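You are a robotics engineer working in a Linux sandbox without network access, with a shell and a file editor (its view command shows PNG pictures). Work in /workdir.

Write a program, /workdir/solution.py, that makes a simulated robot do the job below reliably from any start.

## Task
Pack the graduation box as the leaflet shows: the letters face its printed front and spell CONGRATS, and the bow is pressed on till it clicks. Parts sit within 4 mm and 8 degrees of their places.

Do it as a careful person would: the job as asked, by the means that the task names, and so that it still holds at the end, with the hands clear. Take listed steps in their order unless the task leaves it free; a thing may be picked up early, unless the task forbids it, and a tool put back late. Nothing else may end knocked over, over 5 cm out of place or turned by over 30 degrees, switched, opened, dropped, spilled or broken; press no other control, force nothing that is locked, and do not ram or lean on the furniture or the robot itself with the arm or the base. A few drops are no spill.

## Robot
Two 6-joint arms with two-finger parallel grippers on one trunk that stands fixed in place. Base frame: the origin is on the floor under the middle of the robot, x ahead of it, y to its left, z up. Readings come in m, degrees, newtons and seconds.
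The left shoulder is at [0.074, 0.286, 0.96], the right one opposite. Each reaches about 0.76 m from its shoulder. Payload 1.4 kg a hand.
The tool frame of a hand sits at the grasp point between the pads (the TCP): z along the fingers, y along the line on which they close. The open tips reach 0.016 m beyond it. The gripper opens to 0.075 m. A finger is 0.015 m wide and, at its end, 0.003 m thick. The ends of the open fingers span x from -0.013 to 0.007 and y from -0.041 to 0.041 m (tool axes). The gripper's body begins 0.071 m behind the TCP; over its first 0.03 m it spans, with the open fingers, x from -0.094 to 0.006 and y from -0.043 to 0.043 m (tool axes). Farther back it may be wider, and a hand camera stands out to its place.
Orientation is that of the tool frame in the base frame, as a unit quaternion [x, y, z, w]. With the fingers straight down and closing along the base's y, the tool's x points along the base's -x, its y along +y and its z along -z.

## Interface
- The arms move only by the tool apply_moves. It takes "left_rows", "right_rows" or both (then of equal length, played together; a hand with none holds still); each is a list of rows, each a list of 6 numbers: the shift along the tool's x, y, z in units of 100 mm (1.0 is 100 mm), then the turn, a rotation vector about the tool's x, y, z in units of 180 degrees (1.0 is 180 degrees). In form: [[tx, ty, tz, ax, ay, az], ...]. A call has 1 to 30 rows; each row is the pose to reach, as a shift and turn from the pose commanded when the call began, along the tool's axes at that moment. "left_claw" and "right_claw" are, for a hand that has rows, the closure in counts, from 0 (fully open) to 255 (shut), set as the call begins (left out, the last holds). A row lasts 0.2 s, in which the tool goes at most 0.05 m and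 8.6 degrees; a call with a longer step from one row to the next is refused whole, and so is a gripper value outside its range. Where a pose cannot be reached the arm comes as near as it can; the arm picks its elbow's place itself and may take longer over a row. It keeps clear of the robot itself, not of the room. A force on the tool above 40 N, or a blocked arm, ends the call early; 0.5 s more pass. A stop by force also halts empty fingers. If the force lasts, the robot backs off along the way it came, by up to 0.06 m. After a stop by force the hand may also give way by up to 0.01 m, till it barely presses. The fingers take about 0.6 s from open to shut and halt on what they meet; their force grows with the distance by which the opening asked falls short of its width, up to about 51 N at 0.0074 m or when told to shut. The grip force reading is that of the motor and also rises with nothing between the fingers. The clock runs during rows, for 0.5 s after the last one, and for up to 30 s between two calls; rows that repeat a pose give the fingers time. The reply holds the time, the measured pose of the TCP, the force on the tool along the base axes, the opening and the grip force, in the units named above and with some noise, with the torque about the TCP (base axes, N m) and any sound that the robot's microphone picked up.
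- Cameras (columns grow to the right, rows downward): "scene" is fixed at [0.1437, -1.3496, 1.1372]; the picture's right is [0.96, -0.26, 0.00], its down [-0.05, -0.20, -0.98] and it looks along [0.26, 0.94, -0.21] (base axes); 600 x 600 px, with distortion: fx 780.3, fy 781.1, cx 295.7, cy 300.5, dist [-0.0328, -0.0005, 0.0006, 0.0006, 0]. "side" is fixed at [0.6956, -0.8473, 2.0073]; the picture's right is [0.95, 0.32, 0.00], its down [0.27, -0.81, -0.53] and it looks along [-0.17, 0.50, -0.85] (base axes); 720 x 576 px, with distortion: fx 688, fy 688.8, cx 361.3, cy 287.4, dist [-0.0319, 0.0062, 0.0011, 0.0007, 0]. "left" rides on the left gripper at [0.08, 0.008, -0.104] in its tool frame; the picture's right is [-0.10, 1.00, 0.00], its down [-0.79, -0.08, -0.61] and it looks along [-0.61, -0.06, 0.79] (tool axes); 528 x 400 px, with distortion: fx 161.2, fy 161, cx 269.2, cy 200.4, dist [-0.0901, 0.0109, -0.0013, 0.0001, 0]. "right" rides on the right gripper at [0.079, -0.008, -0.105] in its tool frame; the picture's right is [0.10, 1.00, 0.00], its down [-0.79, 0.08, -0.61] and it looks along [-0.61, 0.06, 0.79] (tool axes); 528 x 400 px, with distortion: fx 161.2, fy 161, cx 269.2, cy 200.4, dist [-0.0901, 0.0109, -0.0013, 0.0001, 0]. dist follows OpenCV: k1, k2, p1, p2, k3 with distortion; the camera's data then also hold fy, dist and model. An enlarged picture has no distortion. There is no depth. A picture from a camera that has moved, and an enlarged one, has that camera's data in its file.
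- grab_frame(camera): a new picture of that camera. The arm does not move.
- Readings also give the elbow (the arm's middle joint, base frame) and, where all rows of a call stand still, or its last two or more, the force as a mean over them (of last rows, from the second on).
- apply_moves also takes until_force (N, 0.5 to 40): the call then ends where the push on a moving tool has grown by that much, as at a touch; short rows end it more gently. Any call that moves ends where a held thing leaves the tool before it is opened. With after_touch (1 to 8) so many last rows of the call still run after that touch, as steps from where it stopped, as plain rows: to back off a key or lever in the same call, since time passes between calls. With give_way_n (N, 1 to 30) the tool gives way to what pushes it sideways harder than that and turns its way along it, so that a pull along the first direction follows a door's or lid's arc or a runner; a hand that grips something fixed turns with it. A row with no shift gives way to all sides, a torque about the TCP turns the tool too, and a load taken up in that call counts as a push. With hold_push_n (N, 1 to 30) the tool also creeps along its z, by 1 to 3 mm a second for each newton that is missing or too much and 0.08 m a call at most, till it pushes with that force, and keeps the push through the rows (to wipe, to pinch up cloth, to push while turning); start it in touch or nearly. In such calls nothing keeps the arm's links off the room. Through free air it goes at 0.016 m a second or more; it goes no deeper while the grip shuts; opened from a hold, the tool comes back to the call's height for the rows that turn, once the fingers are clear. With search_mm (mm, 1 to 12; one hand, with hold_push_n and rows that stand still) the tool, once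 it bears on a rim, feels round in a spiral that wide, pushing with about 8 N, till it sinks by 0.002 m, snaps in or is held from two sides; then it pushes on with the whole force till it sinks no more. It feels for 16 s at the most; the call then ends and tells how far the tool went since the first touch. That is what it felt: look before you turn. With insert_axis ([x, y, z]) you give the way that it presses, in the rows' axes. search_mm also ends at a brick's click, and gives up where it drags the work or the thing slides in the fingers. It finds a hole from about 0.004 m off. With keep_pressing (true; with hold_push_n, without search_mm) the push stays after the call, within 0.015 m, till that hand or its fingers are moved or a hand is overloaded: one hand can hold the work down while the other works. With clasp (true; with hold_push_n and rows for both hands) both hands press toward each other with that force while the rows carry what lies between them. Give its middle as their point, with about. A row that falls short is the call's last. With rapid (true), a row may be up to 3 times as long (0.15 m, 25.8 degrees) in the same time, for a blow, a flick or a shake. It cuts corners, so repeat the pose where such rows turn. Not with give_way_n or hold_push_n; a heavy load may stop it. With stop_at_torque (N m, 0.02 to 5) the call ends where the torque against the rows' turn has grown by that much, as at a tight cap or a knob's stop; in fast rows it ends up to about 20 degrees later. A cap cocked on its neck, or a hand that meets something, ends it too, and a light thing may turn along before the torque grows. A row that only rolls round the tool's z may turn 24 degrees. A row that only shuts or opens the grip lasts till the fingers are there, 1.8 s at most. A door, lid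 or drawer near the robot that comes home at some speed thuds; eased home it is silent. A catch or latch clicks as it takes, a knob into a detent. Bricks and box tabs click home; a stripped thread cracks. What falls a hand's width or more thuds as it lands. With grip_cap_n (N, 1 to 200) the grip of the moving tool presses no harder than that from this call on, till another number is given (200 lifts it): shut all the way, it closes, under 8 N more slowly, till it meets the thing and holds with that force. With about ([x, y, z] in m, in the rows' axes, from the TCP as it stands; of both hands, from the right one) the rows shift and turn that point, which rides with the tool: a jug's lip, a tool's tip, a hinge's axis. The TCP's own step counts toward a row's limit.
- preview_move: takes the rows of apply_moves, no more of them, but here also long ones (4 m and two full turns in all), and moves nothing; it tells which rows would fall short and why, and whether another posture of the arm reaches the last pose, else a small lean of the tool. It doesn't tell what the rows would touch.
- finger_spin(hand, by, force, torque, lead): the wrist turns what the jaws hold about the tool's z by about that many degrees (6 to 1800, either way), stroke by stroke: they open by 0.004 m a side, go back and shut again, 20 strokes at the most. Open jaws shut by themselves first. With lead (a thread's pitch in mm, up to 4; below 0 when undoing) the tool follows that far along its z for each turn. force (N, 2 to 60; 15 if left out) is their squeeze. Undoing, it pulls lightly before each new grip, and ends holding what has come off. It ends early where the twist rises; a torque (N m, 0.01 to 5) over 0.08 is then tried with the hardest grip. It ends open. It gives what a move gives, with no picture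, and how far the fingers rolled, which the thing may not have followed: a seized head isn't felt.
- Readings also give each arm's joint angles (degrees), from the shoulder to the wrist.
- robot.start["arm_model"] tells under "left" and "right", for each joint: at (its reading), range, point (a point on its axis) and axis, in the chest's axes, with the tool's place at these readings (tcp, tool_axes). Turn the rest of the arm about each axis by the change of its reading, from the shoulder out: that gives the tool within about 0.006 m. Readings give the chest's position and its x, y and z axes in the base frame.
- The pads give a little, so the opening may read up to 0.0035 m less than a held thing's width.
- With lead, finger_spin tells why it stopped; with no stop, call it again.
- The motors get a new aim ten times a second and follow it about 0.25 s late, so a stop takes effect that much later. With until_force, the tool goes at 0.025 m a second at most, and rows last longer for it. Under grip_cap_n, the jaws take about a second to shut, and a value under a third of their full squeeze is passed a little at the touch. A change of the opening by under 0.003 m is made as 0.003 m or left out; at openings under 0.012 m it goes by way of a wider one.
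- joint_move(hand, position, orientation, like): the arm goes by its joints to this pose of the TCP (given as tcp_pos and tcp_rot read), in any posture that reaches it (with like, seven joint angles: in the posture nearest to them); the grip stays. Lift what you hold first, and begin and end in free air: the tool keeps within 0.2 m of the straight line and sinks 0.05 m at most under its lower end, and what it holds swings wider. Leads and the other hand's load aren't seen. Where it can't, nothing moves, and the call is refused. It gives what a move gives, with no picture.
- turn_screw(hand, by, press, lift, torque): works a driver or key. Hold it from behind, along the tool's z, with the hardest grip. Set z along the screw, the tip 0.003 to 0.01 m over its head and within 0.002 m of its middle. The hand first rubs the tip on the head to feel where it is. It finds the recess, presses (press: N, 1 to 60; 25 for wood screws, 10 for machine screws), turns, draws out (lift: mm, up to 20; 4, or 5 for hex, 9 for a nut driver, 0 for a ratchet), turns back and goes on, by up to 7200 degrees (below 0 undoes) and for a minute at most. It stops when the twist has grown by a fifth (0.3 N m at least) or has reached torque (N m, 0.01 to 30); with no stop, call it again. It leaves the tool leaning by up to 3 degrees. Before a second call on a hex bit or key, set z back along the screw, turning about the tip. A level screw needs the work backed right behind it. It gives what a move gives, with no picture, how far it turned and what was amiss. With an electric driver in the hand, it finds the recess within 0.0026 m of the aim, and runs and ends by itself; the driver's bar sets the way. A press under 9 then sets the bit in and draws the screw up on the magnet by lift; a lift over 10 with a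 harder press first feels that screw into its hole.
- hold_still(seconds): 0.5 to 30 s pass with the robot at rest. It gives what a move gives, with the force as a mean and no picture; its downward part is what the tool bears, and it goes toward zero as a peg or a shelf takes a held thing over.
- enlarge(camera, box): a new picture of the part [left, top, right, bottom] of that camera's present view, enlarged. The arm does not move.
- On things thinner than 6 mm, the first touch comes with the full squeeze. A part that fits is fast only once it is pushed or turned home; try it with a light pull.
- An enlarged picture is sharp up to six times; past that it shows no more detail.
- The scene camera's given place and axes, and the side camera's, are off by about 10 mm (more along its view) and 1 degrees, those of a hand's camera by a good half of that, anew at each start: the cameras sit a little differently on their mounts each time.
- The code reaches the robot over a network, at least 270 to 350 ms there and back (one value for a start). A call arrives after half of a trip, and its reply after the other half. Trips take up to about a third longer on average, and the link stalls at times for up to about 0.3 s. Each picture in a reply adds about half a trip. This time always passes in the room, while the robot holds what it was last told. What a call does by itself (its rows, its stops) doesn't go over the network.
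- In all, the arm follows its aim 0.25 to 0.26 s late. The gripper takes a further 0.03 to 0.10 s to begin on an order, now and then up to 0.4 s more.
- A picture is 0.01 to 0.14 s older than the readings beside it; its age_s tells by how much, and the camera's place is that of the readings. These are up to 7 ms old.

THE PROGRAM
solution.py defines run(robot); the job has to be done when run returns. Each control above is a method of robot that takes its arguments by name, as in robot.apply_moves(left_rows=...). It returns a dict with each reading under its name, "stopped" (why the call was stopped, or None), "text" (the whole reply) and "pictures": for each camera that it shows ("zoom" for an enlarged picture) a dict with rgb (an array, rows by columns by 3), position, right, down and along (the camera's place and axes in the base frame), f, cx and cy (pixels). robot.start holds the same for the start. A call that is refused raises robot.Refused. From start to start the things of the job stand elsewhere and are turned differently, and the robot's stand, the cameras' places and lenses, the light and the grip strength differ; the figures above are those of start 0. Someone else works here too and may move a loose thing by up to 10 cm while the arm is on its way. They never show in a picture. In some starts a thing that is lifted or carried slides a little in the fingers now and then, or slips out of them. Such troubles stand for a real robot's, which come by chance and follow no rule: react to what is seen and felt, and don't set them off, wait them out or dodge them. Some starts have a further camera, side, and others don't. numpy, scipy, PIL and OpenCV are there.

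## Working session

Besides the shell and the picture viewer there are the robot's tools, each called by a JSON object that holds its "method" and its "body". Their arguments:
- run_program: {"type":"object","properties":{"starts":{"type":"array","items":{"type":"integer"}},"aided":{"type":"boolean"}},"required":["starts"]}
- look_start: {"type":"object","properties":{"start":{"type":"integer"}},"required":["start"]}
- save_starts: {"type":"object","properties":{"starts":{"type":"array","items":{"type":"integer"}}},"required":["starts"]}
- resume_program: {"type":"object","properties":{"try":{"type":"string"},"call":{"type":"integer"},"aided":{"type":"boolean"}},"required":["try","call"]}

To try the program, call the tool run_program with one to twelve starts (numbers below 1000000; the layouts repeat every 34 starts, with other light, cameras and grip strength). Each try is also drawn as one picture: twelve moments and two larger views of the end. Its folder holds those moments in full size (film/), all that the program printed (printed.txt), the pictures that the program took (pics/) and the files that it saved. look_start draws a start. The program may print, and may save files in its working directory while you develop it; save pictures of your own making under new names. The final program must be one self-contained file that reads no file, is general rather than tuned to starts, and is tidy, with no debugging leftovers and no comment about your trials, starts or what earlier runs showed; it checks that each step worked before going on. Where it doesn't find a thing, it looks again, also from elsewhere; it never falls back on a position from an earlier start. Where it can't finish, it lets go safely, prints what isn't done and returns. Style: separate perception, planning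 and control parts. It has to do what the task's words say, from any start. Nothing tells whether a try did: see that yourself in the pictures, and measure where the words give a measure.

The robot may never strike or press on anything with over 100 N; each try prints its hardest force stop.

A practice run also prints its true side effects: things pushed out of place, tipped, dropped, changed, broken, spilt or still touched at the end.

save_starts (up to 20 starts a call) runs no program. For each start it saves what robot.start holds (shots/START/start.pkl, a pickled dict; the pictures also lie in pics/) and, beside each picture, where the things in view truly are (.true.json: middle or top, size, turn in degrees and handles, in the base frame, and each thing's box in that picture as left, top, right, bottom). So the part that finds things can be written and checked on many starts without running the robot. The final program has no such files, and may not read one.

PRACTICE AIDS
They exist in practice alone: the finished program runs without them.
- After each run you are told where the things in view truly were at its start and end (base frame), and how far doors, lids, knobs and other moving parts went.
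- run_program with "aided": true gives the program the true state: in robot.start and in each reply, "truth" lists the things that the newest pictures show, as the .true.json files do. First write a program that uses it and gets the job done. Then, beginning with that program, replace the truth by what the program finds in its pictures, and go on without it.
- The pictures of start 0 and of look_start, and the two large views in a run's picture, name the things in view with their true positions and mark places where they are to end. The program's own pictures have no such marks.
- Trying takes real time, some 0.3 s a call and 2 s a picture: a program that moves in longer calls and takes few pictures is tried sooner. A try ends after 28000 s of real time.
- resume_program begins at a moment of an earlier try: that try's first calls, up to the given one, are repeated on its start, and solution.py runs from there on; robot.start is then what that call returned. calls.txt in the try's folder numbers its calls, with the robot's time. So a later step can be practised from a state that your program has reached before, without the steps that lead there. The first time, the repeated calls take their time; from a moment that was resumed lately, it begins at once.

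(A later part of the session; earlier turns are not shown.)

```bash
cd /workdir && cat src/0*.py src/10_geometry.py src/20_robot.py src/25_shapes.py
```

```text
"""Packs the graduation cake box: insert, cakes, letter picks, lid and bow."""
import itertools
from dataclasses import dataclass

import cv2
import numpy as np
from scipy.optimize import least_squares, linear_sum_assignment
from scipy.spatial.transform import Rotation

MM = 0.001
DEG = np.pi / 180
X, Y, Z = range(3)


class Trouble(Exception):
    """A step did not work as planned."""


# ======================================================================================
# Geometry. Poses are 4 x 4 matrices, or stacks of them.
# ======================================================================================

def turn(axis, angle):
    angle = np.asarray(angle, float)
    pose = np.zeros(angle.shape + (4, 4)) + np.eye(4)
    i, j = (axis + 1) % 3, (axis + 2) % 3
    pose[..., i, i] = pose[..., j, j] = np.cos(angle)
    pose[..., j, i], pose[..., i, j] = np.sin(angle), -np.sin(angle)
    return pose


def shift(x=0.0, y=0.0, z=0.0):
    offset = np.stack(np.broadcast_arrays(x, y, z), -1)
    pose = np.zeros(offset.shape[:-1] + (4, 4)) + np.eye(4)
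    pose[..., :3, 3] = offset
    return pose


def upright(x, y, z, yaw=0.0):
    return shift(x, y, z) @ turn(Z, yaw)


def inverse(pose):
    return np.linalg.inv(pose)


def screw(twist):
    """The pose of a shift (first three numbers) and a rotation vector (last three)."""
    twist = np.asarray(twist, float)
    pose = shift(twist[..., 0], twist[..., 1], twist[..., 2])
    pose[..., :3, :3] = Rotation.from_rotvec(twist[..., 3:]).as_matrix()
    return pose


def unscrew(pose):
    return np.concatenate([pose[..., :3, 3], Rotation.from_matrix(pose[..., :3, :3]).as_rotvec()], -1)


def carry(pose, points):
    """Points of a frame, given in the frame that the pose refers to."""
    points = np.asarray(points, float)
    if points.ndim == 1:
        return pose[..., :3, :3] @ points + pose[..., :3, 3]
    return points @ np.swapaxes(pose[..., :3, :3], -1, -2) + pose[..., None, :3, 3]


def origin(pose):
    return pose[..., :3, 3]


def heading(pose):
    return np.arctan2(pose[..., 1, 0] - pose[..., 0, 1], pose[..., 0, 0] + pose[..., 1, 1])


def lean(pose):
    return np.arccos(np.clip(pose[..., 2, 2], -1, 1))


def wrap(angle, period=2 * np.pi):
    return (angle + period / 2) % period - period / 2


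def length(vectors):
    return np.linalg.norm(vectors, axis=-1)


def apart(a, b):
    """Horizontal distance of two poses."""
    return length(origin(a)[..., :2] - origin(b)[..., :2])


def ramp(value, low, high):
    return np.clip((value - low) / (high - low), 0, 1)


def rectangle(half_x, half_y, z, per_side=1):
    corners = np.array([[1, 1], [-1, 1], [-1, -1], [1, -1], [1, 1]]) * [half_x, half_y]
    flat = np.concatenate([np.linspace(a, b, per_side, endpoint=False) for a, b in zip(corners, corners[1:])])
    return np.c_[flat, np.full(len(flat), z)]


def circle(radius, z, x=0.0, y=0.0, count=24):
    angle = np.arange(count) * 2 * np.pi / count
    return np.c_[x + radius * np.cos(angle), y + radius * np.sin(angle), np.full(count, z)]


def lattice(*axes):
    """All combinations of the given values, one to a row."""
    return np.stack(np.meshgrid(*axes, indexing="ij"), -1).reshape(-1, len(axes))


# ======================================================================================
# The robot's model
# ======================================================================================

JOINT_LOW = np.array([-140, -70, 24, -83, 8, -112]) * DEG
JOINT_HIGH = np.array([140, 112, 165, 85, 172, 112]) * DEG
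UPPER_ARM, FOREARM, FOREARM_OFFSET, WRIST_LINK = 0.264, 0.245, 0.06, 0.074
SHOULDER_OUT = 0.02
FLANGE_TO_TCP = np.array([0.044, 0.0, 0.1663])
FULL_GAP = 0.075
PAD = np.array([-2.5, 0, 9.5]) * MM
CAMERA, CAMERA_RADIUS = np.array([0.09, 0, -0.12]), 0.016

# Sections of a finger in the tool frame (mm): z, x of its back, x of its front, inner y, outer y.
FINGER = np.array([[16, 6, -5, 0, 2.8], [14, 6, -7.3, 0, 3.2], [8, 6, -12.5, 0, 4.25], [0, 6, -19.5, 0.1, 5.7],
                   [-10, 6, -28.4, 0.8, 7.35], [-25, 6.4, -41.5, 1.7, 13.3], [-42, 6.4, -59.2, 2.9, 20.6]]) * MM


def finger_solids(gap):
    """Both fingers as convex pieces."""
    solids = []
    for side in (1, -1):
        sections = [lattice([back, front], side * (gap / 2 + np.array([inner, outer])), [z])
                    for z, back, front, inner, outer in FINGER]
        solids += [np.r_[a, b] for a, b in zip(sections, sections[1:])]
    return solids


def hand_balls(gap):
    """The fingers without their very tips, the gripper's body and the camera, as centres and radii."""
    fingers = [lattice(np.linspace(back, front, 3), np.array([-1, 1]) * (gap / 2 + outer), [z])
               for z, back, front, _, outer in FINGER[2:]]
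    centres = np.concatenate(fingers + [lattice([0.006, -0.044, -0.094], [-0.043, 0, 0.043], [-0.065, -0.1]),
                                        CAMERA + lattice([0], [-0.008, 0.008], [0])])
    return centres, np.r_[np.zeros(len(centres) - 2), CAMERA_RADIUS, CAMERA_RADIUS]


def tool_pose(point, azimuth, tilt):
    """The hand with level jaws and its fingers swung from straight down towards the azimuth."""
    point = np.asarray(point, float)
    return upright(point[..., 0], point[..., 1], point[..., 2], azimuth) @ turn(Y, np.pi - np.asarray(tilt))


def gravity_load(joints):
    """Torque of the arm's own weight on the shoulder and the elbow."""
    forearm = joints[..., 1] + joints[..., 2]
    elbow = 1.48 * np.sin(forearm + joints[..., 3]) + 4.76 * np.sin(forearm) - 1.34 * np.cos(forearm)
    return np.stack([elbow + 8.0 * np.sin(joints[..., 1]), elbow], -1)


class Kinematics:
    """One arm: its nominal chain, which the readings follow, and the errors found by calibration."""

    MOST_DRIFT = 0.15
    PLAY_WIDTH = np.array([0.25, 3, 3, 1.5, 0.7, 0.7]) * DEG
    BACKLASH = np.array([0.18, 0.22, 0.06, 0.08, 0.18, 0.08]) * DEG

    def __init__(self, side, chest):
        self.sign = 1 if side == "right" else -1
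        self.base = np.asarray(chest) + [0.06, -0.3 * self.sign, 0.0]
        self.offsets = np.zeros(6)
        self.flex = np.zeros(2)
        self.drift = np.zeros(6)
        self.backlash = self.BACKLASH
        self.stance = np.eye(4)
        self.mount = np.eye(4)
        self.camera_in_hand = np.eye(4)

    def forward(self, joints):
        q = np.moveaxis(np.asarray(joints), -1, 0)
        return (shift(*self.base) @ turn(Z, self.sign * q[0]) @ shift(SHOULDER_OUT) @ turn(Y, q[1])
                @ shift(z=UPPER_ARM) @ turn(Y, q[2]) @ shift(-FOREARM_OFFSET, 0, FOREARM) @ turn(Y, q[3])
                @ shift(z=WRIST_LINK) @ turn(X, self.sign * (q[4] - np.pi / 2)) @ turn(Z, self.sign * q[5])
                @ shift(*FLANGE_TO_TCP))

    def backward(self, pose):
        wrist = carry(pose, -FLANGE_TO_TCP) - self.base
        azimuth = np.arctan2(wrist[..., 1], wrist[..., 0])
        local = turn(Z, -azimuth) @ pose
        pitch = np.arctan2(local[..., 0, 2], local[..., 2, 2]) % (2 * np.pi)
        swing = -np.arcsin(np.clip(local[..., 1, 2], -1, 1))
        roll = np.arctan2(local[..., 1, 0], local[..., 1, 1])
        out = length(wrist[..., :2]) - SHOULDER_OUT - WRIST_LINK * np.sin(pitch)
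        up = wrist[..., 2] - WRIST_LINK * np.cos(pitch)
        lower = np.hypot(FOREARM_OFFSET, FOREARM)
        bend = np.arccos(np.clip((out ** 2 + up ** 2 - UPPER_ARM ** 2 - lower ** 2) / (2 * UPPER_ARM * lower), -1, 1))
        shoulder = np.arctan2(out, up) - np.arctan2(lower * np.sin(bend), UPPER_ARM + lower * np.cos(bend))
        elbow = bend + np.arctan2(FOREARM_OFFSET, FOREARM)
        return np.stack([self.sign * azimuth, shoulder, elbow, pitch - shoulder - elbow,
                         np.pi / 2 + self.sign * swing, self.sign * roll], -1)

    def play(self, lag):
        """How far the links trail the motors, for the lag of the motors behind their commands."""
        return -self.backlash * np.tanh(lag / self.PLAY_WIDTH)

    def error(self, joints):
        """True minus read joint angles: offsets, sag, and a drift of the hand that the joints make up to a limit."""
        small, pose = 1e-4, self.forward(joints)
        pose[..., :3, :3] = Rotation.from_rotvec(small * self.drift[3:]).as_matrix() @ pose[..., :3, :3]
        pose[..., :3, 3] += small * self.drift[:3]
        drift = wrap(self.backward(pose) - joints) / small
        error = self.offsets + drift / np.maximum(1, np.abs(drift).max(-1, keepdims=True) / self.MOST_DRIFT)
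        error[..., 1:3] += self.flex * gravity_load(joints)
        return error

    def camera(self, joints):
        return self.stance @ self.forward(joints + self.error(joints)) @ self.mount

    def hand(self, joints):
        """Where the fingers truly are at these joint angles."""
        return self.camera(joints) @ inverse(self.camera_in_hand)

    def joints(self, hand, rounds=8):
        """The joint angles that put the fingers there; outside the limits if it is out of reach."""
        true = self.backward(inverse(self.stance) @ hand @ (self.camera_in_hand @ inverse(self.mount)))
        joints = true - self.offsets
        for _ in range(rounds):
            joints = true - self.error(np.clip(joints, JOINT_LOW, JOINT_HIGH))
        joints[..., 2] = np.where(true[..., 2] < JOINT_LOW[2] - 3 * DEG, true[..., 2], joints[..., 2])
        return joints

    def margin(self, hand):
        """Angle to the nearest joint limit; negative out of reach."""
        joints = self.joints(hand, 2)
        return np.minimum(joints - JOINT_LOW, JOINT_HIGH - joints).min(-1)

    def azimuth(self, point):
        return np.arctan2(point[..., 1] - self.base[1], point[..., 0] - self.base[0])

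    def jacobian(self, joints, point):
        """Motion of a point of the hand, and turn of the hand, for each joint (base axes)."""
        step = 1e-4
        here, there = self.hand(joints), self.hand(joints + step * np.eye(6))
        return np.c_[carry(there, point) - carry(here, point), unscrew(there @ inverse(here))[:, 3:]].T / step


# ======================================================================================
# The parts. Sizes are in mm for the full-size kit; all of them follow one measured scale.
# A part's frame stands on its foot, with x along its long side. The box is printed on -y.
# ======================================================================================

# As the leaflet shows them: the back row, then the front row, each from the left.
SLOTS = [(x, y) for y in (33.76, -33.76) for x in (-92.4, -30.8, 30.8, 92.4)]
FLAVOURS = ["chocolate", "lemon", "red velvet", "lemon", "lemon", "red velvet", "lemon", "chocolate"]
LETTERS = "CONGRATS"
CRUMBS = {"chocolate": (0.2, 0.16, 0.14), "lemon": (0.93, 0.65, 0.3), "red velvet": (0.45, 0.16, 0.17)}
LETTER_HUES = np.array([358, 26, 50, 114, 178, 219, 268, 336]) * DEG


def total(rgb):
    return rgb.sum(-1) + 0.05


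def saturation(rgb):
    return (rgb.max(-1) - rgb.min(-1)) / total(rgb)


def hue(rgb):
    return np.arctan2(np.sqrt(3) * (rgb[..., 1] - rgb[..., 2]), 2 * rgb[..., 0] - rgb[..., 1] - rgb[..., 2])


def vivid(rgb):
    """Strong colours, and weaker ones that are no shade of wood."""
    cool = np.maximum(rgb[..., 2] - rgb[..., 1], rgb[..., 1] - rgb[..., 0]) / total(rgb)
    weak = ramp(saturation(rgb), 0.07, 0.13) * ramp(cool, 0.02, 0.06)
    return np.maximum(ramp(saturation(rgb), 0.3, 0.42), weak) * ramp(total(rgb), 0.4, 0.7)


COLOURS = {
    "navy": lambda c: ramp((c[..., 2] - c[..., 0]) / total(c), 0.06, 0.16),
    "gold": lambda c: ramp((np.minimum(c[..., 0], 1.3 * c[..., 1]) - c[..., 2]) / total(c), 0.06, 0.18),
    "not table": lambda c: np.maximum(ramp((c[..., 0] - c[..., 2]) / total(c), 0.04, 0.12), ramp(total(c), 1.7, 1.2)),
    "table": lambda c: ramp(total(c), 1.8, 2.3) * ramp(saturation(c), 0.08, 0.04),
    "crumb": lambda c: ramp(c[..., 2], 0.45, 0.2),
    "blue": lambda c: c[..., 2],
    "red share": lambda c: c[..., 0] / total(c),
    "vivid": vivid,
    "finger": lambda c: ramp(total(c) / 3, 0.65, 0.45) * ramp(saturation(c), 0.2, 0.1),
}


def block(half_x, half_y, low, high, per_side=1):
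    return np.r_[rectangle(half_x, half_y, low, per_side), rectangle(half_x, half_y, high, per_side)]


def lathe(*profile):
    return np.concatenate([circle(radius, z) for radius, z in profile])


@dataclass
class Grip:
    """How a part is held: at spots (x, y, azimuth of the hand, cost), with the fingertips above a floor."""

    spots: list
    height: float
    floor: float
    width: float
    force: float
    slack: float = 9


class Shape:
    """A part whose outline shows as the end of one colour."""

    colour = plan_colour = None
    plan_height, least_score = 0, 0.55
    plan_yaws = np.arange(0, 180, 3) * DEG
    symmetry = 2
    is_hand = False
    # The room that it takes, as upright columns: x, y, half length, half width, rounding, top.
    COLUMNS = []

    def __init__(self, scale=1.0):
        self.unit = scale * MM
        self.columns = np.array(self.COLUMNS) * self.unit
        self.footprint = np.concatenate([np.zeros((1, 3))] + [rectangle(*column[2:4], 0, 8) + circle(column[4], 0, count=32)
                                                              for column in self.columns[:1]])
        self.solids = [solid * self.unit for solid in self.build()]
        self.corners = np.concatenate(self.solids + [np.zeros((1, 3))])
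        self.height, self.radius = self.corners[:, 2].max(), length(self.corners[:, :2]).max()

    def build(self):
        """Its convex pieces."""
        return []

    def pattern(self, x, y):
        """Where the plan colour is and where it is not, seen from above."""
        radius = np.hypot(x, y)
        return radius < 18, (radius > 29) & (radius < 35)

    def contour(self, view, pose):
        """Points of its edges, their normals in the picture, and the colour that ends there."""
        return [(*silhouette(view, pose, self.solids), self.colour)]

    def settle(self, views, pose, reach):
        """A first guess that is near enough for the fit of the edges."""
        return pose


class Fingers(Shape):
    is_hand = True

    def contour(self, view, pose):
        points, normals = silhouette(view, pose, finger_solids(view.gap))
        tips = points[:, 2] > -0.04
        return [(points[tips], normals[tips], "finger")]


class Box(Shape):
    colour = plan_colour = "navy"
    plan_height = 12
    FLOOR = 3.7
    symmetry, grip = 1, Grip(lattice([-131.6, 131.6], [-30, 0, 30], [-90 * DEG, 90 * DEG], [0]), 16, 8, 3, 14)
    COLUMNS = [(0, 0, 139, 79.3, 0, FLOOR), (131.6, 0, 1.5, 73.5, 0, 23.6), (-131.6, 0, 1.5, 73.5, 0, 23.6),
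               (0, 72, 133, 1.5, 0, 23.6), (0, -72, 133, 1.5, 0, 23.6)]

    def build(self):
        return [block(139, 79.3, 0, 3.7, 6), np.r_[block(133.1, 73.5, 3.7, 19.6, 6), rectangle(131.1, 71.5, 23.6, 6)]]

    def pattern(self, x, y):
        edge = np.maximum(np.abs(x) - 133, np.abs(y) - 73)
        return (edge > -14) & (edge < -2), (edge > 14) & (edge < 26)

    def print_seen(self, views, pose):
        """How plainly the lettering shows on the wall at -y."""
        band = lattice(np.arange(-120, 121, 2), [-73.5], [9, 11, 13, 15])
        views = [view for view in views if self.faces(view, pose, band[len(band) // 2], [0, -1, 0]) > 0.3]
        lettered, blank = band[np.abs(band[:, 0]) < 60], band[np.abs(band[:, 0]) > 90]
        return [contrast([view], "red share", lettered * self.unit, blank * self.unit, pose) for view in views]

    def faces(self, view, pose, point, normal):
        ray = carry(inverse(pose), origin(view.pose)) - point * self.unit
        return ray @ normal / length(ray)


class Insert(Shape):
    colour = plan_colour = "gold"
    plan_height = 12
    grip = Grip([(0, 0, 0, 0), (0, 0, 90 * DEG, 0)], 26, 16, 19, 14, slack=14)
    COLUMNS = [(0, 0, 129, 69.45, 0, 12.7), (0, 0, 13.5, 5.6, 0, 34)]

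    def build(self):
        legs = [np.r_[lattice([-129, 129], [side * 69.45, side * 67], [10.4]), lattice([-124.3, 124.3], [side * 65.1], [0])]
                for side in (1, -1)]
        return [block(129, 69.45, 10.4, 12.7, 6), block(13.5, 5.6, 12.7, 34)] + legs

    def pattern(self, x, y):
        hole = np.min([np.hypot(x - a, y - b) for a, b in SLOTS], 0)
        edge = np.maximum(np.abs(x) - 129, np.abs(y) - 69.45)
        return (edge < -3) & (hole > 25), (hole < 16) | (edge > 6) & (edge < 14)

    def contour(self, view, pose):
        inward = -np.tile(circle(1, 0, count=16), (len(SLOTS), 1))
        rims = (np.repeat(np.c_[SLOTS, np.full(len(SLOTS), 12.7)], 16, 0) - 22 * inward) * self.unit
        far = np.sum((carry(inverse(pose), origin(view.pose)) - rims) * inward, 1) > 0
        rims[far, 2] = 10.4 * self.unit
        normals = picture_normals(view, pose, rims, np.cross(inward, [0, 0, 1]), inward)
        return super().contour(view, pose) + [(rims, normals, self.colour)]


class Cake(Shape):
    colour, plan_colour = "crumb", "not table"
    plan_height, plan_yaws, least_score = 30, [0.0], 0.25
    COLUMNS = [(0, 0, 0, 0, 22.5, 29), (0, 0, 0, 0, 18, 35), (0, 0, 0, 0, 11, 39.5)]
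    symmetry, grip = 24, Grip([(0, 0, 0, 0), (-5, 0, 0, 3), (-9, 0, 0, 6)], 24, 15, 45, 4)
    LEAST_ICING = 0.21
    SPOKE = np.array([[6.8, 39.8], [14.5, 37.6], [20.5, 31.4]])

    def build(self):
        return [lathe((21.7, 20.8), (22.5, 24), (20, 30.5), (14, 36.3), (6.5, 38.8)), lathe((19, 0), (21.7, 20.8))]

    def spokes(self, offset=0.0, radii=(9, 12, 15.5, 18.5)):
        """Points on the eight lines of icing, or that angle beside them."""
        profile = np.c_[radii, np.zeros(len(radii)), np.interp(radii, *self.SPOKE.T)]
        return carry(turn(Z, np.arange(8) * np.pi / 4 + offset), profile).reshape(-1, 3) * self.unit

    def icing(self, views, poses):
        return contrast(views, "blue", self.spokes(), self.spokes(np.pi / 8), poses)

    def settle(self, views, pose, reach=12 * MM):
        return climb(lambda poses: self.icing(views, poses), pose, reach, 1.5 * MM, 22.5 * DEG, 7.5 * DEG)

    def contour(self, view, pose):
        points = self.spokes(radii=np.arange(8, 20, 1.5))
        along = self.spokes(radii=np.arange(8, 20, 1.5) + 0.1) - points
        along /= length(along)[:, None]
        across = np.cross([0, 0, 1], points)
        across /= length(across)[:, None]
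        rays = carry(inverse(pose), origin(view.pose)) - points
        facing = np.sum(np.cross(along, across) * rays, 1) > 0.25 * length(rays)
        points, along, across = points[facing], along[facing], across[facing]
        edges = [(points + side * 1.3 * self.unit * across, picture_normals(view, pose, points, along, -side * across), self.colour)
                 for side in (1, -1)]
        return [(*silhouette(view, pose, self.solids[:1]), self.colour)] + edges


class Bow(Shape):
    colour, plan_colour = "gold", "not table"
    plan_height, plan_yaws = 27, [0.0]
    symmetry, grip = 24, Grip([(0, 0, 0, 0)], 14, 4, 33.4, 20, slack=15)
    COLUMNS = [(0, 0, 0, 0, 24.5, 33)]

    def build(self):
        return [lathe((16.7, 0), (16.7, 21)), lathe((16.7, 21), (24.5, 26.5), (16, 32.5))]


class Rack(Shape):
    plan_colour, plan_height, least_score = "vivid", 43, 0.45
    COLUMNS = [(0, 0, 102, 43, 0, 20)]
    HOLES, FLOOR = lattice([-76.5, -25.5, 25.5, 76.5], [-27.5, 27.5]), 5

    def build(self):
        return [block(102, 43, 0, 20)]

    def pattern(self, x, y):
        along, across = np.abs(np.abs(np.abs(x) - 51) - 25.5), np.abs(np.abs(y) - 27.5)
        return (along < 9) & (across < 4.5), (along > 20) & (along < 32) & (across < 8) | (np.abs(y) < 5) & (np.abs(x) < 90)


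class Pick(Shape):
    MIDDLE = 38.5
    grip = Grip([(0, 0, 90 * DEG, 0)], MIDDLE, 0, 29, 12, slack=6)
    COLUMNS = [(0, 0, 14.5, 4, 0, 46), (0, 0, 9, 4, 0, 53)]

    def __init__(self, scale, colour):
        super().__init__(scale)
        self.colour = colour

    def build(self):
        disc = lathe((13.5, -4), (14.5, -3), (14.5, 3), (13.5, 4))
        return [disc[:, [0, 2, 1]] + [0, 0, self.MIDDLE], lathe((2.1, 0), (2.1, 24))]

    def contour(self, view, pose):
        return [(*silhouette(view, pose, self.solids[:1]), self.colour)]


class Lid(Shape):
    colour = plan_colour = "gold"
    plan_height = TOP = 78
    HALF = 137, 77
    RIBBON, TAIL = 7, 20
    grip = Grip(lattice([0], [0], np.arange(0, 180, 10) * DEG, [0]), TOP + 9, TOP + 1, 21.2, 20, slack=12)
    COLUMNS = [(0, 0, *HALF, 0, TOP), (0, 0, 0, 0, 10.6, TOP + 16)]

    def build(self):
        return [block(*self.HALF, 0, self.TOP, 6), lathe((10.6, self.TOP), (10.6, self.TOP + 16))]

    def pattern(self, x, y):
        x, y = np.abs(x), np.abs(y)
        return (x < 5) & (y < 75), (x > 12) & (x < 24) & (y < 75) | (x < 8) & (y > 84) & (y < 96)

    def contour(self, view, pose):
        width, across = self.RIBBON, self.HALF[1]
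        strips = [rectangle(width, across, self.TOP)]
        strips += [lattice([-width, width], [side * across], [self.TAIL, self.TOP]) for side in (1, -1)]
        points, normals = silhouette(view, pose, [strip * self.unit for strip in strips])
        clear = ~view.hidden(carry(pose, points), [carry(pose, self.solids[1])], front_only=False)
        return [(points[clear], normals[clear], self.colour)]


class Leaflet(Shape):
    """A card that leans back; it is known by the two pictures at its foot."""

    LEAN = 35 * DEG
    COLUMNS = [(0, 100 + 0.35 * low, 235, 100 - 0.35 * low, 0, high)
               for low, high in itertools.pairwise([0, 15, 35, 60, 90, 130, 180, 270])]

    def pictures(self, views, poses):
        printed = np.r_[lattice(np.linspace(56, 175, 6), [0], [21, 42, 64, 85]), lattice([-140, -105, -70], [0], [40, 60])]
        blank = np.r_[lattice([-200, -182, -25, 25, 38, 193], [0], [30, 55, 80]), lattice([-120, 60, 115, 170], [0], [-10, 4]),
                      lattice([115, 145, 175], [0], [99])]
        return contrast(views, "not table", printed * self.unit, blank * self.unit, poses @ turn(X, -self.LEAN))cat: 'src/0*.py': No such file or directory
```

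```bash
cd /workdir && cat src/30_vision.py src/40_calibration.py
```

```text
# ======================================================================================
# Perception: pictures, edges and the fitting of known shapes
# ======================================================================================

def sample(image, pixels):
    """Interpolated values at an array of pixel positions."""
    flat = np.asarray(pixels, np.float32).reshape(-1, 2)
    grid = np.resize(flat, (len(flat) // 256 + 1, 256, 2)) if len(flat) else np.zeros((1, 1, 2), np.float32)
    values = cv2.remap(image, grid, None, cv2.INTER_LINEAR, borderMode=cv2.BORDER_REPLICATE)
    return values.reshape((-1,) + image.shape[2:])[:len(flat)].reshape(pixels.shape[:-1] + image.shape[2:])


def likeness(rgb, sample_rgb):
    chroma = np.array(sample_rgb) / total(np.array(sample_rgb))
    strength = length(chroma - chroma.mean())
    return ramp(length(rgb / total(rgb)[..., None] - chroma), 0.04 + 0.35 * strength, 0.02 + 0.15 * strength)


def hull(pixels):
    """Indices of the convex outline, in the order that has the outside on the right."""
    return cv2.convexHull(np.asarray(pixels * 16, np.float32), clockwise=False, returnPoints=False).ravel()


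def right_of(directions):
    return directions[..., ::-1] * [1, -1] / (length(directions)[..., None] + 1e-12)


def depth_in(polygon, points):
    """How far inside a convex polygon the points lie."""
    normals = right_of(np.roll(polygon, -1, 0) - polygon)
    return np.min(np.sum(polygon * normals, 1) - points @ normals.T, -1)


class View:
    """An undistorted picture of a hand camera, with colours relative to the table's white."""

    def __init__(self, picture, white, joints, lag, gap, model):
        self.rgb = cv2.GaussianBlur(np.minimum(picture["rgb"] / white, 255 / white.max()).astype(np.float32), (0, 0), 0.7)
        self.focal, self.centre = picture["f"], np.array([picture["cx"], picture["cy"]])
        self.size = np.array(self.rgb.shape[1::-1])
        self.joints, self.lag, self.gap, self.model = joints, lag, gap, model
        self.colours = {}
        self.locate()

    def locate(self):
        """Takes the camera's place from the arm's model as it now stands."""
        self.pose = self.model.camera(self.joints + self.model.play(self.lag))
        self.hand = self.pose @ inverse(self.model.camera_in_hand)

    def project(self, points):
        local = (points - origin(self.pose)) @ self.pose[:3, :3]
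        depth = np.maximum(local[..., 2], 0.005)
        return self.focal * local[..., :2] / depth[..., None] + self.centre, depth

    def colour(self, name):
        """For each pixel, how well it matches a named colour or a given (r, g, b), from 0 to 1."""
        if name not in self.colours:
            self.colours[name] = (COLOURS[name](self.rgb) if name in COLOURS else likeness(self.rgb, name)).astype(np.float32)
        return self.colours[name]

    def contains(self, pixels):
        return np.all((pixels > 3) & (pixels < self.size - 4), -1)

    def mask(self, solids, grow):
        mask = np.zeros(self.rgb.shape[:2], np.uint8)
        for solid in solids:
            pixels = np.clip(self.project(solid)[0], -4000, 4000)
            cv2.fillConvexPoly(mask, np.round(pixels[hull(pixels)]).astype(np.int32), 1)
        return cv2.dilate(mask, np.ones((2 * grow + 1,) * 2, np.uint8))

    def shows(self, pixels):
        """Whether the pixels are in the picture and not taken up by the hand."""
        if "hand" not in self.colours:
            body = lattice([-0.1, 0.006], [-0.06, 0.06], [-0.042, -0.07])
            solids = [carry(self.hand, solid) for solid in finger_solids(self.gap) + [body]]
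            self.colours["hand"] = self.mask(solids, 2 + int(self.focal / 150)).astype(np.float32)
        return self.contains(pixels) & (sample(self.colours["hand"], pixels) < 0.5)

    def hidden(self, points, solids, front_only=True):
        """Whether the points lie behind any of the solids."""
        pixels, depth = self.project(points)
        hidden = np.zeros(len(points), bool)
        for solid in solids:
            corners, distance = self.project(solid)
            if distance.min() > 0.01:
                margin = 1.5 * MM * self.focal / distance.mean()
                hidden |= (depth > distance.mean() * front_only) & (depth_in(corners[hull(corners)], pixels) > -margin)
        return hidden


def silhouette(view, pose, solids, covers=(), spacing=4):
    """Points on the joint outline of convex solids, and the outward normals in the picture."""
    outlines = []
    for solid in list(solids) + list(covers):
        pixels, depth = view.project(carry(pose, solid))
        if (depth > 0.01).sum() > 2:
            order = np.flatnonzero(depth > 0.01)[hull(pixels[depth > 0.01])]
            outlines.append((solid[order], pixels[order], depth[order]))
    points, normals = [np.zeros((0, 3))], [np.zeros((0, 2))]
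    for index, (corners, pixels, depth) in enumerate(outlines[:len(solids)]):
        sides = np.roll(pixels, -1, 0) - pixels
        ends = np.r_[0, np.cumsum(length(sides))]
        along = np.arange(spacing / 2, min(ends[-1], 20000), spacing)
        a = np.searchsorted(ends, along) - 1
        b = (a + 1) % len(corners)
        share = (along - ends[a]) / length(sides)[a]
        spots = pixels[a] + share[:, None] * sides[a]
        keep = view.contains(spots)
        for other, outline in enumerate(outlines):
            if other != index:
                keep &= depth_in(outline[1], spots) < (0.0 if other > index else -0.05)
        share = share * depth[a] / (share * depth[a] + (1 - share) * depth[b])
        points.append((corners[a] + share[:, None] * (corners[b] - corners[a]))[keep])
        normals.append(right_of(sides[a])[keep])
    return np.concatenate(points), np.concatenate(normals)


def picture_normals(view, pose, points, tangents, outward):
    """Normals in the picture of curves in space, on the side to which the outward vectors point."""
    pixels = view.project(carry(pose, points))[0]
    normals = right_of(view.project(carry(pose, points + 0.1 * MM * tangents))[0] - pixels)
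    side = np.sum((view.project(carry(pose, points + 0.1 * MM * outward))[0] - pixels) * normals, 1)
    return normals * np.where(side < 0, -1, 1)[:, None]


def find_edges(view, colour, pixels, normals, reach):
    """Along each normal, the place within reach (pixels) where the colour ends, and if there is one."""
    steps = np.arange(-np.ceil(reach) - 3, np.ceil(reach) + 4)
    profile = sample(view.colour(colour), pixels[:, None] + steps[:, None] * normals[:, None])
    fall = (profile[:, :-6] + profile[:, 1:-5] + profile[:, 2:-4]
            - profile[:, 4:-2] - profile[:, 5:-1] - profile[:, 6:]) / 3
    best = np.argmax(fall - 0.25 * (steps[3:-3] / reach) ** 2, 1)
    offset = steps[3:-3][best]
    steps = np.arange(-3.5, 3.6, 0.5)
    colours = sample(view.rgb, pixels[:, None] + (offset[:, None] + steps)[..., None] * normals[:, None])
    contrast = colours[:, :3].mean(1) - colours[:, -3:].mean(1)
    slope = np.maximum(-np.diff(np.einsum("ntc,nc->nt", colours, contrast), axis=1), 0)
    slope = np.maximum(slope - 0.4 * slope.max(1, keepdims=True), 0) + 1e-12
    offset = offset + slope @ (steps[:-1] + 0.25) / slope.sum(1)
    return pixels + offset[:, None] * normals, fall[np.arange(len(best)), best] > 0.35


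@dataclass
class Fit:
    pose: np.ndarray
    information: np.ndarray
    support: float
    points: int


def visible_contour(view, shape, pose, blockers):
    for points, normals, colour in shape.contour(view, pose):
        world = carry(pose, points)
        pixels = view.project(world)[0]
        keep = view.contains(pixels) if shape.is_hand else view.shows(pixels) & ~view.hidden(world, blockers)
        if keep.any():
            yield points[keep], normals[keep], colour


def fit_shape(views, shape, pose, spread, reaches, blockers=(), prior=None):
    """Moves the shape onto the edges of the pictures.

    The spread is how far it may differ from the prior, in its own axes. Each of the reaches is
    one round, in which edges are looked for that far from the shape's contour.
    """
    prior = pose if prior is None else prior
    stiffness = np.diag(1 / np.square(spread))
    for reach in reaches:
        matches, expected = [], 0
        for view in views:
            for points, normals, colour in visible_contour(view, shape, pose, blockers):
                pixels, depth = view.project(carry(pose, points))
                edges, found = find_edges(view, colour, pixels, normals, max(2.5, reach * view.focal / depth.mean()))
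                matches.append((view, points[found], normals[found], edges[found]))
                expected += len(points)
        for _ in range(3):
            information, pull, close = np.zeros((6, 6)), stiffness @ unscrew(inverse(pose) @ prior), 0
            for view, points, normals, edges in matches:
                pixels, depth = view.project(carry(pose, points))
                zoom = view.focal / depth
                miss = np.sum((edges - pixels) * normals, 1)
                slope = np.c_[normals, -np.sum(normals * (pixels - view.centre), 1) / view.focal] * zoom[:, None]
                slope = slope @ view.pose[:3, :3].T @ pose[:3, :3]
                slope = np.c_[slope, np.cross(points, slope)]
                noise = 0.35 + zoom * reach / 6
                weight = min(1, 40 / (len(points) + 1)) / (noise ** 2 + miss ** 2)
                information += slope.T @ (weight[:, None] * slope)
                pull += slope.T @ (weight * miss)
                close += np.sum(np.abs(miss) < 2 * noise)
            pose = pose @ screw(np.linalg.solve(information + stiffness, pull))
    return Fit(pose, information, close / max(expected, 1), expected)


def contrast(views, colour, marked, blank, poses):
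    """For each pose, the colour's mean at the marked points less that at the blank ones."""
    means = []
    for points in (marked, blank):
        amount, count = 0.0, 0.2 * len(points)
        for view in views:
            pixels = view.project(carry(poses, points))[0]
            seen = view.shows(pixels)
            amount, count = amount + np.sum(seen * sample(view.colour(colour), pixels), -1), count + seen.sum(-1)
        means.append((amount, count - 0.2 * len(points), count))
    (on, on_count, on_full), (off, off_count, off_full) = means
    trust = np.minimum(on_count / on_full, off_count / off_full)
    return trust * (on / np.maximum(on_count, 1) - off / np.maximum(off_count, 1))


def climb(score, pose, reach, step, yaw_reach, yaw_step):
    """The pose nearby with the best score, from a coarse grid and a finer one."""
    for spans in ((reach, step, yaw_reach, yaw_step), (step, step / 3, yaw_step, yaw_step / 3)):
        shifts, yaws = (np.arange(-span, span + by / 2, by) for span, by in (spans[:2], spans[2:]))
        x, y, yaw = lattice(shifts, shifts, yaws).T
        poses = pose @ upright(x, y, 0, yaw)
        pose = poses[np.argmax(score(poses))]
    return pose


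PLAN_CELL = 3 * MM
PLAN_X, PLAN_Y = np.arange(0.1, 1.0, PLAN_CELL), np.arange(-0.8, 0.8, PLAN_CELL)


def plan_map(views, colour, height):
    """Where the views agree that the colour is at this height; one half where none shows anything."""
    points = lattice(PLAN_X, PLAN_Y, [height])
    layers = []
    for view in views:
        pixels = view.project(points)[0]
        ray = points - origin(view.pose)
        seen = view.shows(pixels) & (length(ray[:, :2]) < -1.9 * ray[:, 2])
        layers.append(np.where(seen, sample(view.colour(colour), pixels), np.nan))
    layers = np.sort(layers, 0)
    lowest = np.take_along_axis(layers, np.isfinite(layers).sum(0, keepdims=True) // 4, 0)
    return np.nan_to_num(lowest, nan=0.5).astype(np.float32).reshape(len(PLAN_X), len(PLAN_Y))


def candidates(views, shape, table, count=1, allowed=None):
    """The places on the table where the shape's pattern shows best, as (score, pose)."""
    plan = plan_map(views, shape.plan_colour, table + shape.plan_height * shape.unit)
    reach = int(1.25 * shape.radius / PLAN_CELL) + 3
    x, y = np.mgrid[-reach:reach + 1, -reach:reach + 1] * PLAN_CELL / shape.unit
    scores = []
    for yaw in shape.plan_yaws:
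        inside, outside = shape.pattern(x * np.cos(yaw) + y * np.sin(yaw), y * np.cos(yaw) - x * np.sin(yaw))
        scores.append(cv2.filter2D(plan, -1, (inside / inside.sum() - outside / outside.sum()).astype(np.float32)))
    score, which, spots = np.max(scores, 0).ravel(), np.argmax(scores, 0).ravel(), lattice(PLAN_X, PLAN_Y)
    if allowed:
        score[~allowed(spots)] = -1
    found = []
    for _ in range(count):
        best = np.argmax(score)
        found.append((float(score[best]), upright(*spots[best], table, shape.plan_yaws[which[best]])))
        score[length(spots - spots[best]) < 0.04] = -1
    return found


class Eye:
    """The camera on one hand."""

    WIDE = (100, 20, 440, 277)
    FINGERS = (180, 150, 360, 286)

    def __init__(self, robot, arm):
        self.robot, self.arm = robot, arm
        first = robot.start["pictures"][arm.side]
        self.lens = first["f"], np.array([first["cx"], first["cy"]]), first["dist"]
        self.size = np.array(first["rgb"].shape[1::-1])
        self.mount = inverse(arm.reading) @ self.stated_pose(first)
        arm.model.mount = arm.model.camera_in_hand = self.mount
        self.tints, self.level = [], 180.0

    @staticmethod
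    def stated_pose(picture):
        pose = shift(*picture["position"])
        pose[:3, :3] = Rotation.from_matrix(np.c_[picture["right"], picture["down"], picture["along"]]).as_matrix()
        return pose

    def look(self, box=WIDE):
        picture = self.robot.enlarge(camera=self.arm.side, box=[int(edge) for edge in box])["pictures"]["zoom"]
        joints = self.arm.model.backward(self.stated_pose(picture) @ inverse(self.mount))
        return View(picture, self.white(picture["rgb"]), joints, self.arm.lag, self.arm.gap, self.arm.model)

    def white(self, rgb):
        """The table's colour in this picture: the camera's tint at the picture's exposure."""
        pixels = cv2.resize(np.asarray(rgb, np.float32), None, fx=0.25, fy=0.25, interpolation=cv2.INTER_AREA).reshape(-1, 3)
        if len(self.tints) < 15:
            usable = pixels[pixels.max(1) < 245]
            bright = np.median(usable[usable.min(1) >= np.percentile(usable.min(1), 70)], 0)
            self.tints.append(bright / bright.mean())
        tint = np.median(self.tints, 0)
        plain = pixels / tint
        plain = plain[(saturation(plain) < 0.05) & (plain.min(1) > 90)]
        if len(plain) > 0.03 * len(pixels):
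            self.level = np.percentile(plain.mean(1), 65)
        return (tint * self.level).astype(np.float32)

    def look_at(self, points):
        """A picture that is filled by the points."""
        focal, centre, distortion = self.lens
        local = carry(inverse(self.arm.model.camera(self.arm.joints)), points)
        rays = np.clip(local[:, :2] / np.maximum(local[:, 2:], 0.01), -1.5, 1.5)
        radius = np.sum(rays ** 2, 1, keepdims=True)
        pixels = centre + focal * rays * (1 + distortion[0] * radius + distortion[1] * radius ** 2)
        low, high = pixels.min(0), pixels.max(0)
        half = self.size / 2 * np.clip(np.max((high - low) / self.size), 1 / 6, 0.68)
        middle = np.clip((low + high) / 2, half, self.size - half)
        return self.look(np.r_[middle - half, middle + half])


# ======================================================================================
# Perception: calibration of both arms on the box
# ======================================================================================

class Calibration:
    """The errors of both arms, the table's height and the kit's scale, from many views of the box."""

    # Joint offsets, sag, camera mount, drift, backlash and tilt of the shoulder, as in Kinematics.
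    USUAL = np.r_[np.zeros(6), [0.035 * DEG] * 2, np.zeros(10), -0.5 * DEG, 0, Kinematics.BACKLASH, [-0.22 * DEG] * 2]
    SPREAD = np.r_[np.array([0.4, 0.4, 0.5, 3.5, 2.5, 2.5, 0.03, 0.03]) * DEG, [7 * MM] * 3, [0.5 * DEG] * 3,
                   [0.03] * 3, [0.5 * DEG] * 3, 0.2 * Kinematics.BACKLASH, [0.2 * DEG] * 2]
    SLACK = np.r_[[0.6 * MM] * 3, [0.12 * DEG] * 3]
    MIDDLE = np.array([0, 25, 80, 70, 90, 0]) * DEG

    def __init__(self, models, table):
        self.models = models
        self.mounts = {side: model.mount for side, model in models.items()}
        self.sights = {side: [] for side in models}
        self.errors = {side: np.zeros(len(self.SPREAD)) for side in models}
        self.first_table = table
        self.fingers_seen = dict.fromkeys(models, False)
        self.kit = np.array([0.5, 0, table, 0, 0.97])

    @property
    def box(self):
        return upright(*self.kit[:4])

    @property
    def scale(self):
        return self.kit[4]

    def guesses(self, side, view):
        """Where the box may be; an arm without any sight yet may be far off."""
        if self.sights[side]:
            yield self.box
            return
        for table in self.kit[2] + np.array([0, 0.03, -0.03]):
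            pose = candidates([view], Box(self.scale), table)[0][1]
            yield pose @ turn(Z, np.pi * round((self.kit[3] - heading(pose)) / np.pi))

    def sight(self, side, view):
        """Looks for the box in one more view and refines that arm. Returns whether it was found."""
        reaches = np.array([40, 30, 25, 20, 14, 9, 5, 3, 2, 1]) * MM
        fit = max((fit_shape([view], Box(self.scale), guess, [0.03] * 3 + [5 * DEG] * 3, reaches)
                   for guess in self.guesses(side, view)), key=lambda fit: fit.support)
        if fit.support < (0.7 if self.sights[side] else 0.85) or fit.points < 40:
            return False
        first_arm = not any(sights for other, sights in self.sights.items() if other != side)
        if first_arm and not self.sights[side]:
            self.kit[[0, 1, 3]] = *origin(fit.pose)[:2], heading(fit.pose)
        lever = inverse(fit.pose) @ view.hand
        stretched = ramp(view.joints[2], 45 * DEG, 25 * DEG)
        slack = unscrew(lever @ screw(np.diag(self.SLACK * (1 + stretched))) @ inverse(lever))
        covariance = np.linalg.inv(fit.information + np.eye(6)) + slack.T @ slack
        seen = inverse(view.pose) @ fit.pose
        seen[:3, 3] /= self.scale
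        self.sights[side].append((view.joints, view.lag, seen, np.linalg.cholesky(np.linalg.inv(covariance)).T))
        self.refine([side], first_arm, 8)
        return True

    def sight_fingers(self, side, views):
        """Finds the camera's true place on the hand from the outline of the fingers."""
        model = self.models[side]
        for view in views:
            view.pose = model.camera_in_hand
        reaches = np.array([14, 10, 7, 5, 3, 2, 1, 1]) * MM
        fit = fit_shape(views, Fingers(), np.eye(4), [8 * MM] * 3 + [0.5 * DEG] * 3, reaches)
        self.fingers_seen[side] = fit.support > 0.5
        model.camera_in_hand = inverse(fit.pose) @ model.camera_in_hand if self.fingers_seen[side] else model.mount
        self.refine([other for other, sights in self.sights.items() if sights])

    def refine(self, sides, with_kit=True, rounds=30):
        """Fits from the present values and afresh; near a stretched elbow the fit has false minima."""
        def misses(values, least_bend):
            if with_kit:
                self.kit = values[-5:].copy()
            self.errors.update(zip(sides, values[:len(sides) * len(self.SPREAD)].reshape(len(sides), -1).copy()))
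            usual = [(self.kit[2] - self.first_table) / 0.05, (self.scale - 0.97) / 0.05]
            return np.concatenate([usual] + [self.apply(side, least_bend) for side in sides])

        def solve(values, least_bend=0.0):
            return least_squares(misses, values, loss="soft_l1", f_scale=2, x_scale=steps, max_nfev=rounds, args=[least_bend])

        errors, kit = np.concatenate([self.errors[side] for side in sides]), self.kit[:5 * with_kit]
        steps = np.r_[np.ones(len(errors)), np.full(len(kit), 0.01)]
        results = solve(np.r_[errors, kit]), solve(solve(np.r_[0 * errors, kit], 50 * DEG).x)
        misses(min(results, key=lambda result: result.cost).x, 0.0)

    def apply(self, side, least_bend):
        """Puts the errors into the arm's model. Returns how badly they fit, in standard deviations."""
        model = self.models[side]
        values = self.USUAL + self.errors[side] * self.SPREAD
        model.offsets, model.flex, mount, model.drift, model.backlash, tilt = np.split(values, [6, 8, 14, 20, 26])
        model.mount = self.mounts[side] @ screw(mount)
        model.stance = shift(*model.base) @ turn(X, model.sign * tilt[0]) @ turn(Y, tilt[1]) @ shift(*-model.base)
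        astray = origin(model.camera(self.MIDDLE) @ inverse(model.mount)) - origin(model.forward(self.MIDDLE))
        used = [sight[0][2] > least_bend for sight in self.sights[side]]
        loose = origin(model.mount @ inverse(model.camera_in_hand)) * self.fingers_seen[side]
        return np.r_[self.errors[side], astray / (6 * MM), loose / (1.5 * MM), self.misfit(side)[used].ravel()]

    def misfit(self, side):
        model = self.models[side]
        joints, lags, seen, weights = map(np.array, zip(*self.sights[side]))
        expected = inverse(model.camera(joints + model.play(lags))) @ self.box
        expected[:, :3, 3] /= self.scale
        return np.einsum("nij,nj->ni", weights, unscrew(inverse(seen) @ expected))
```

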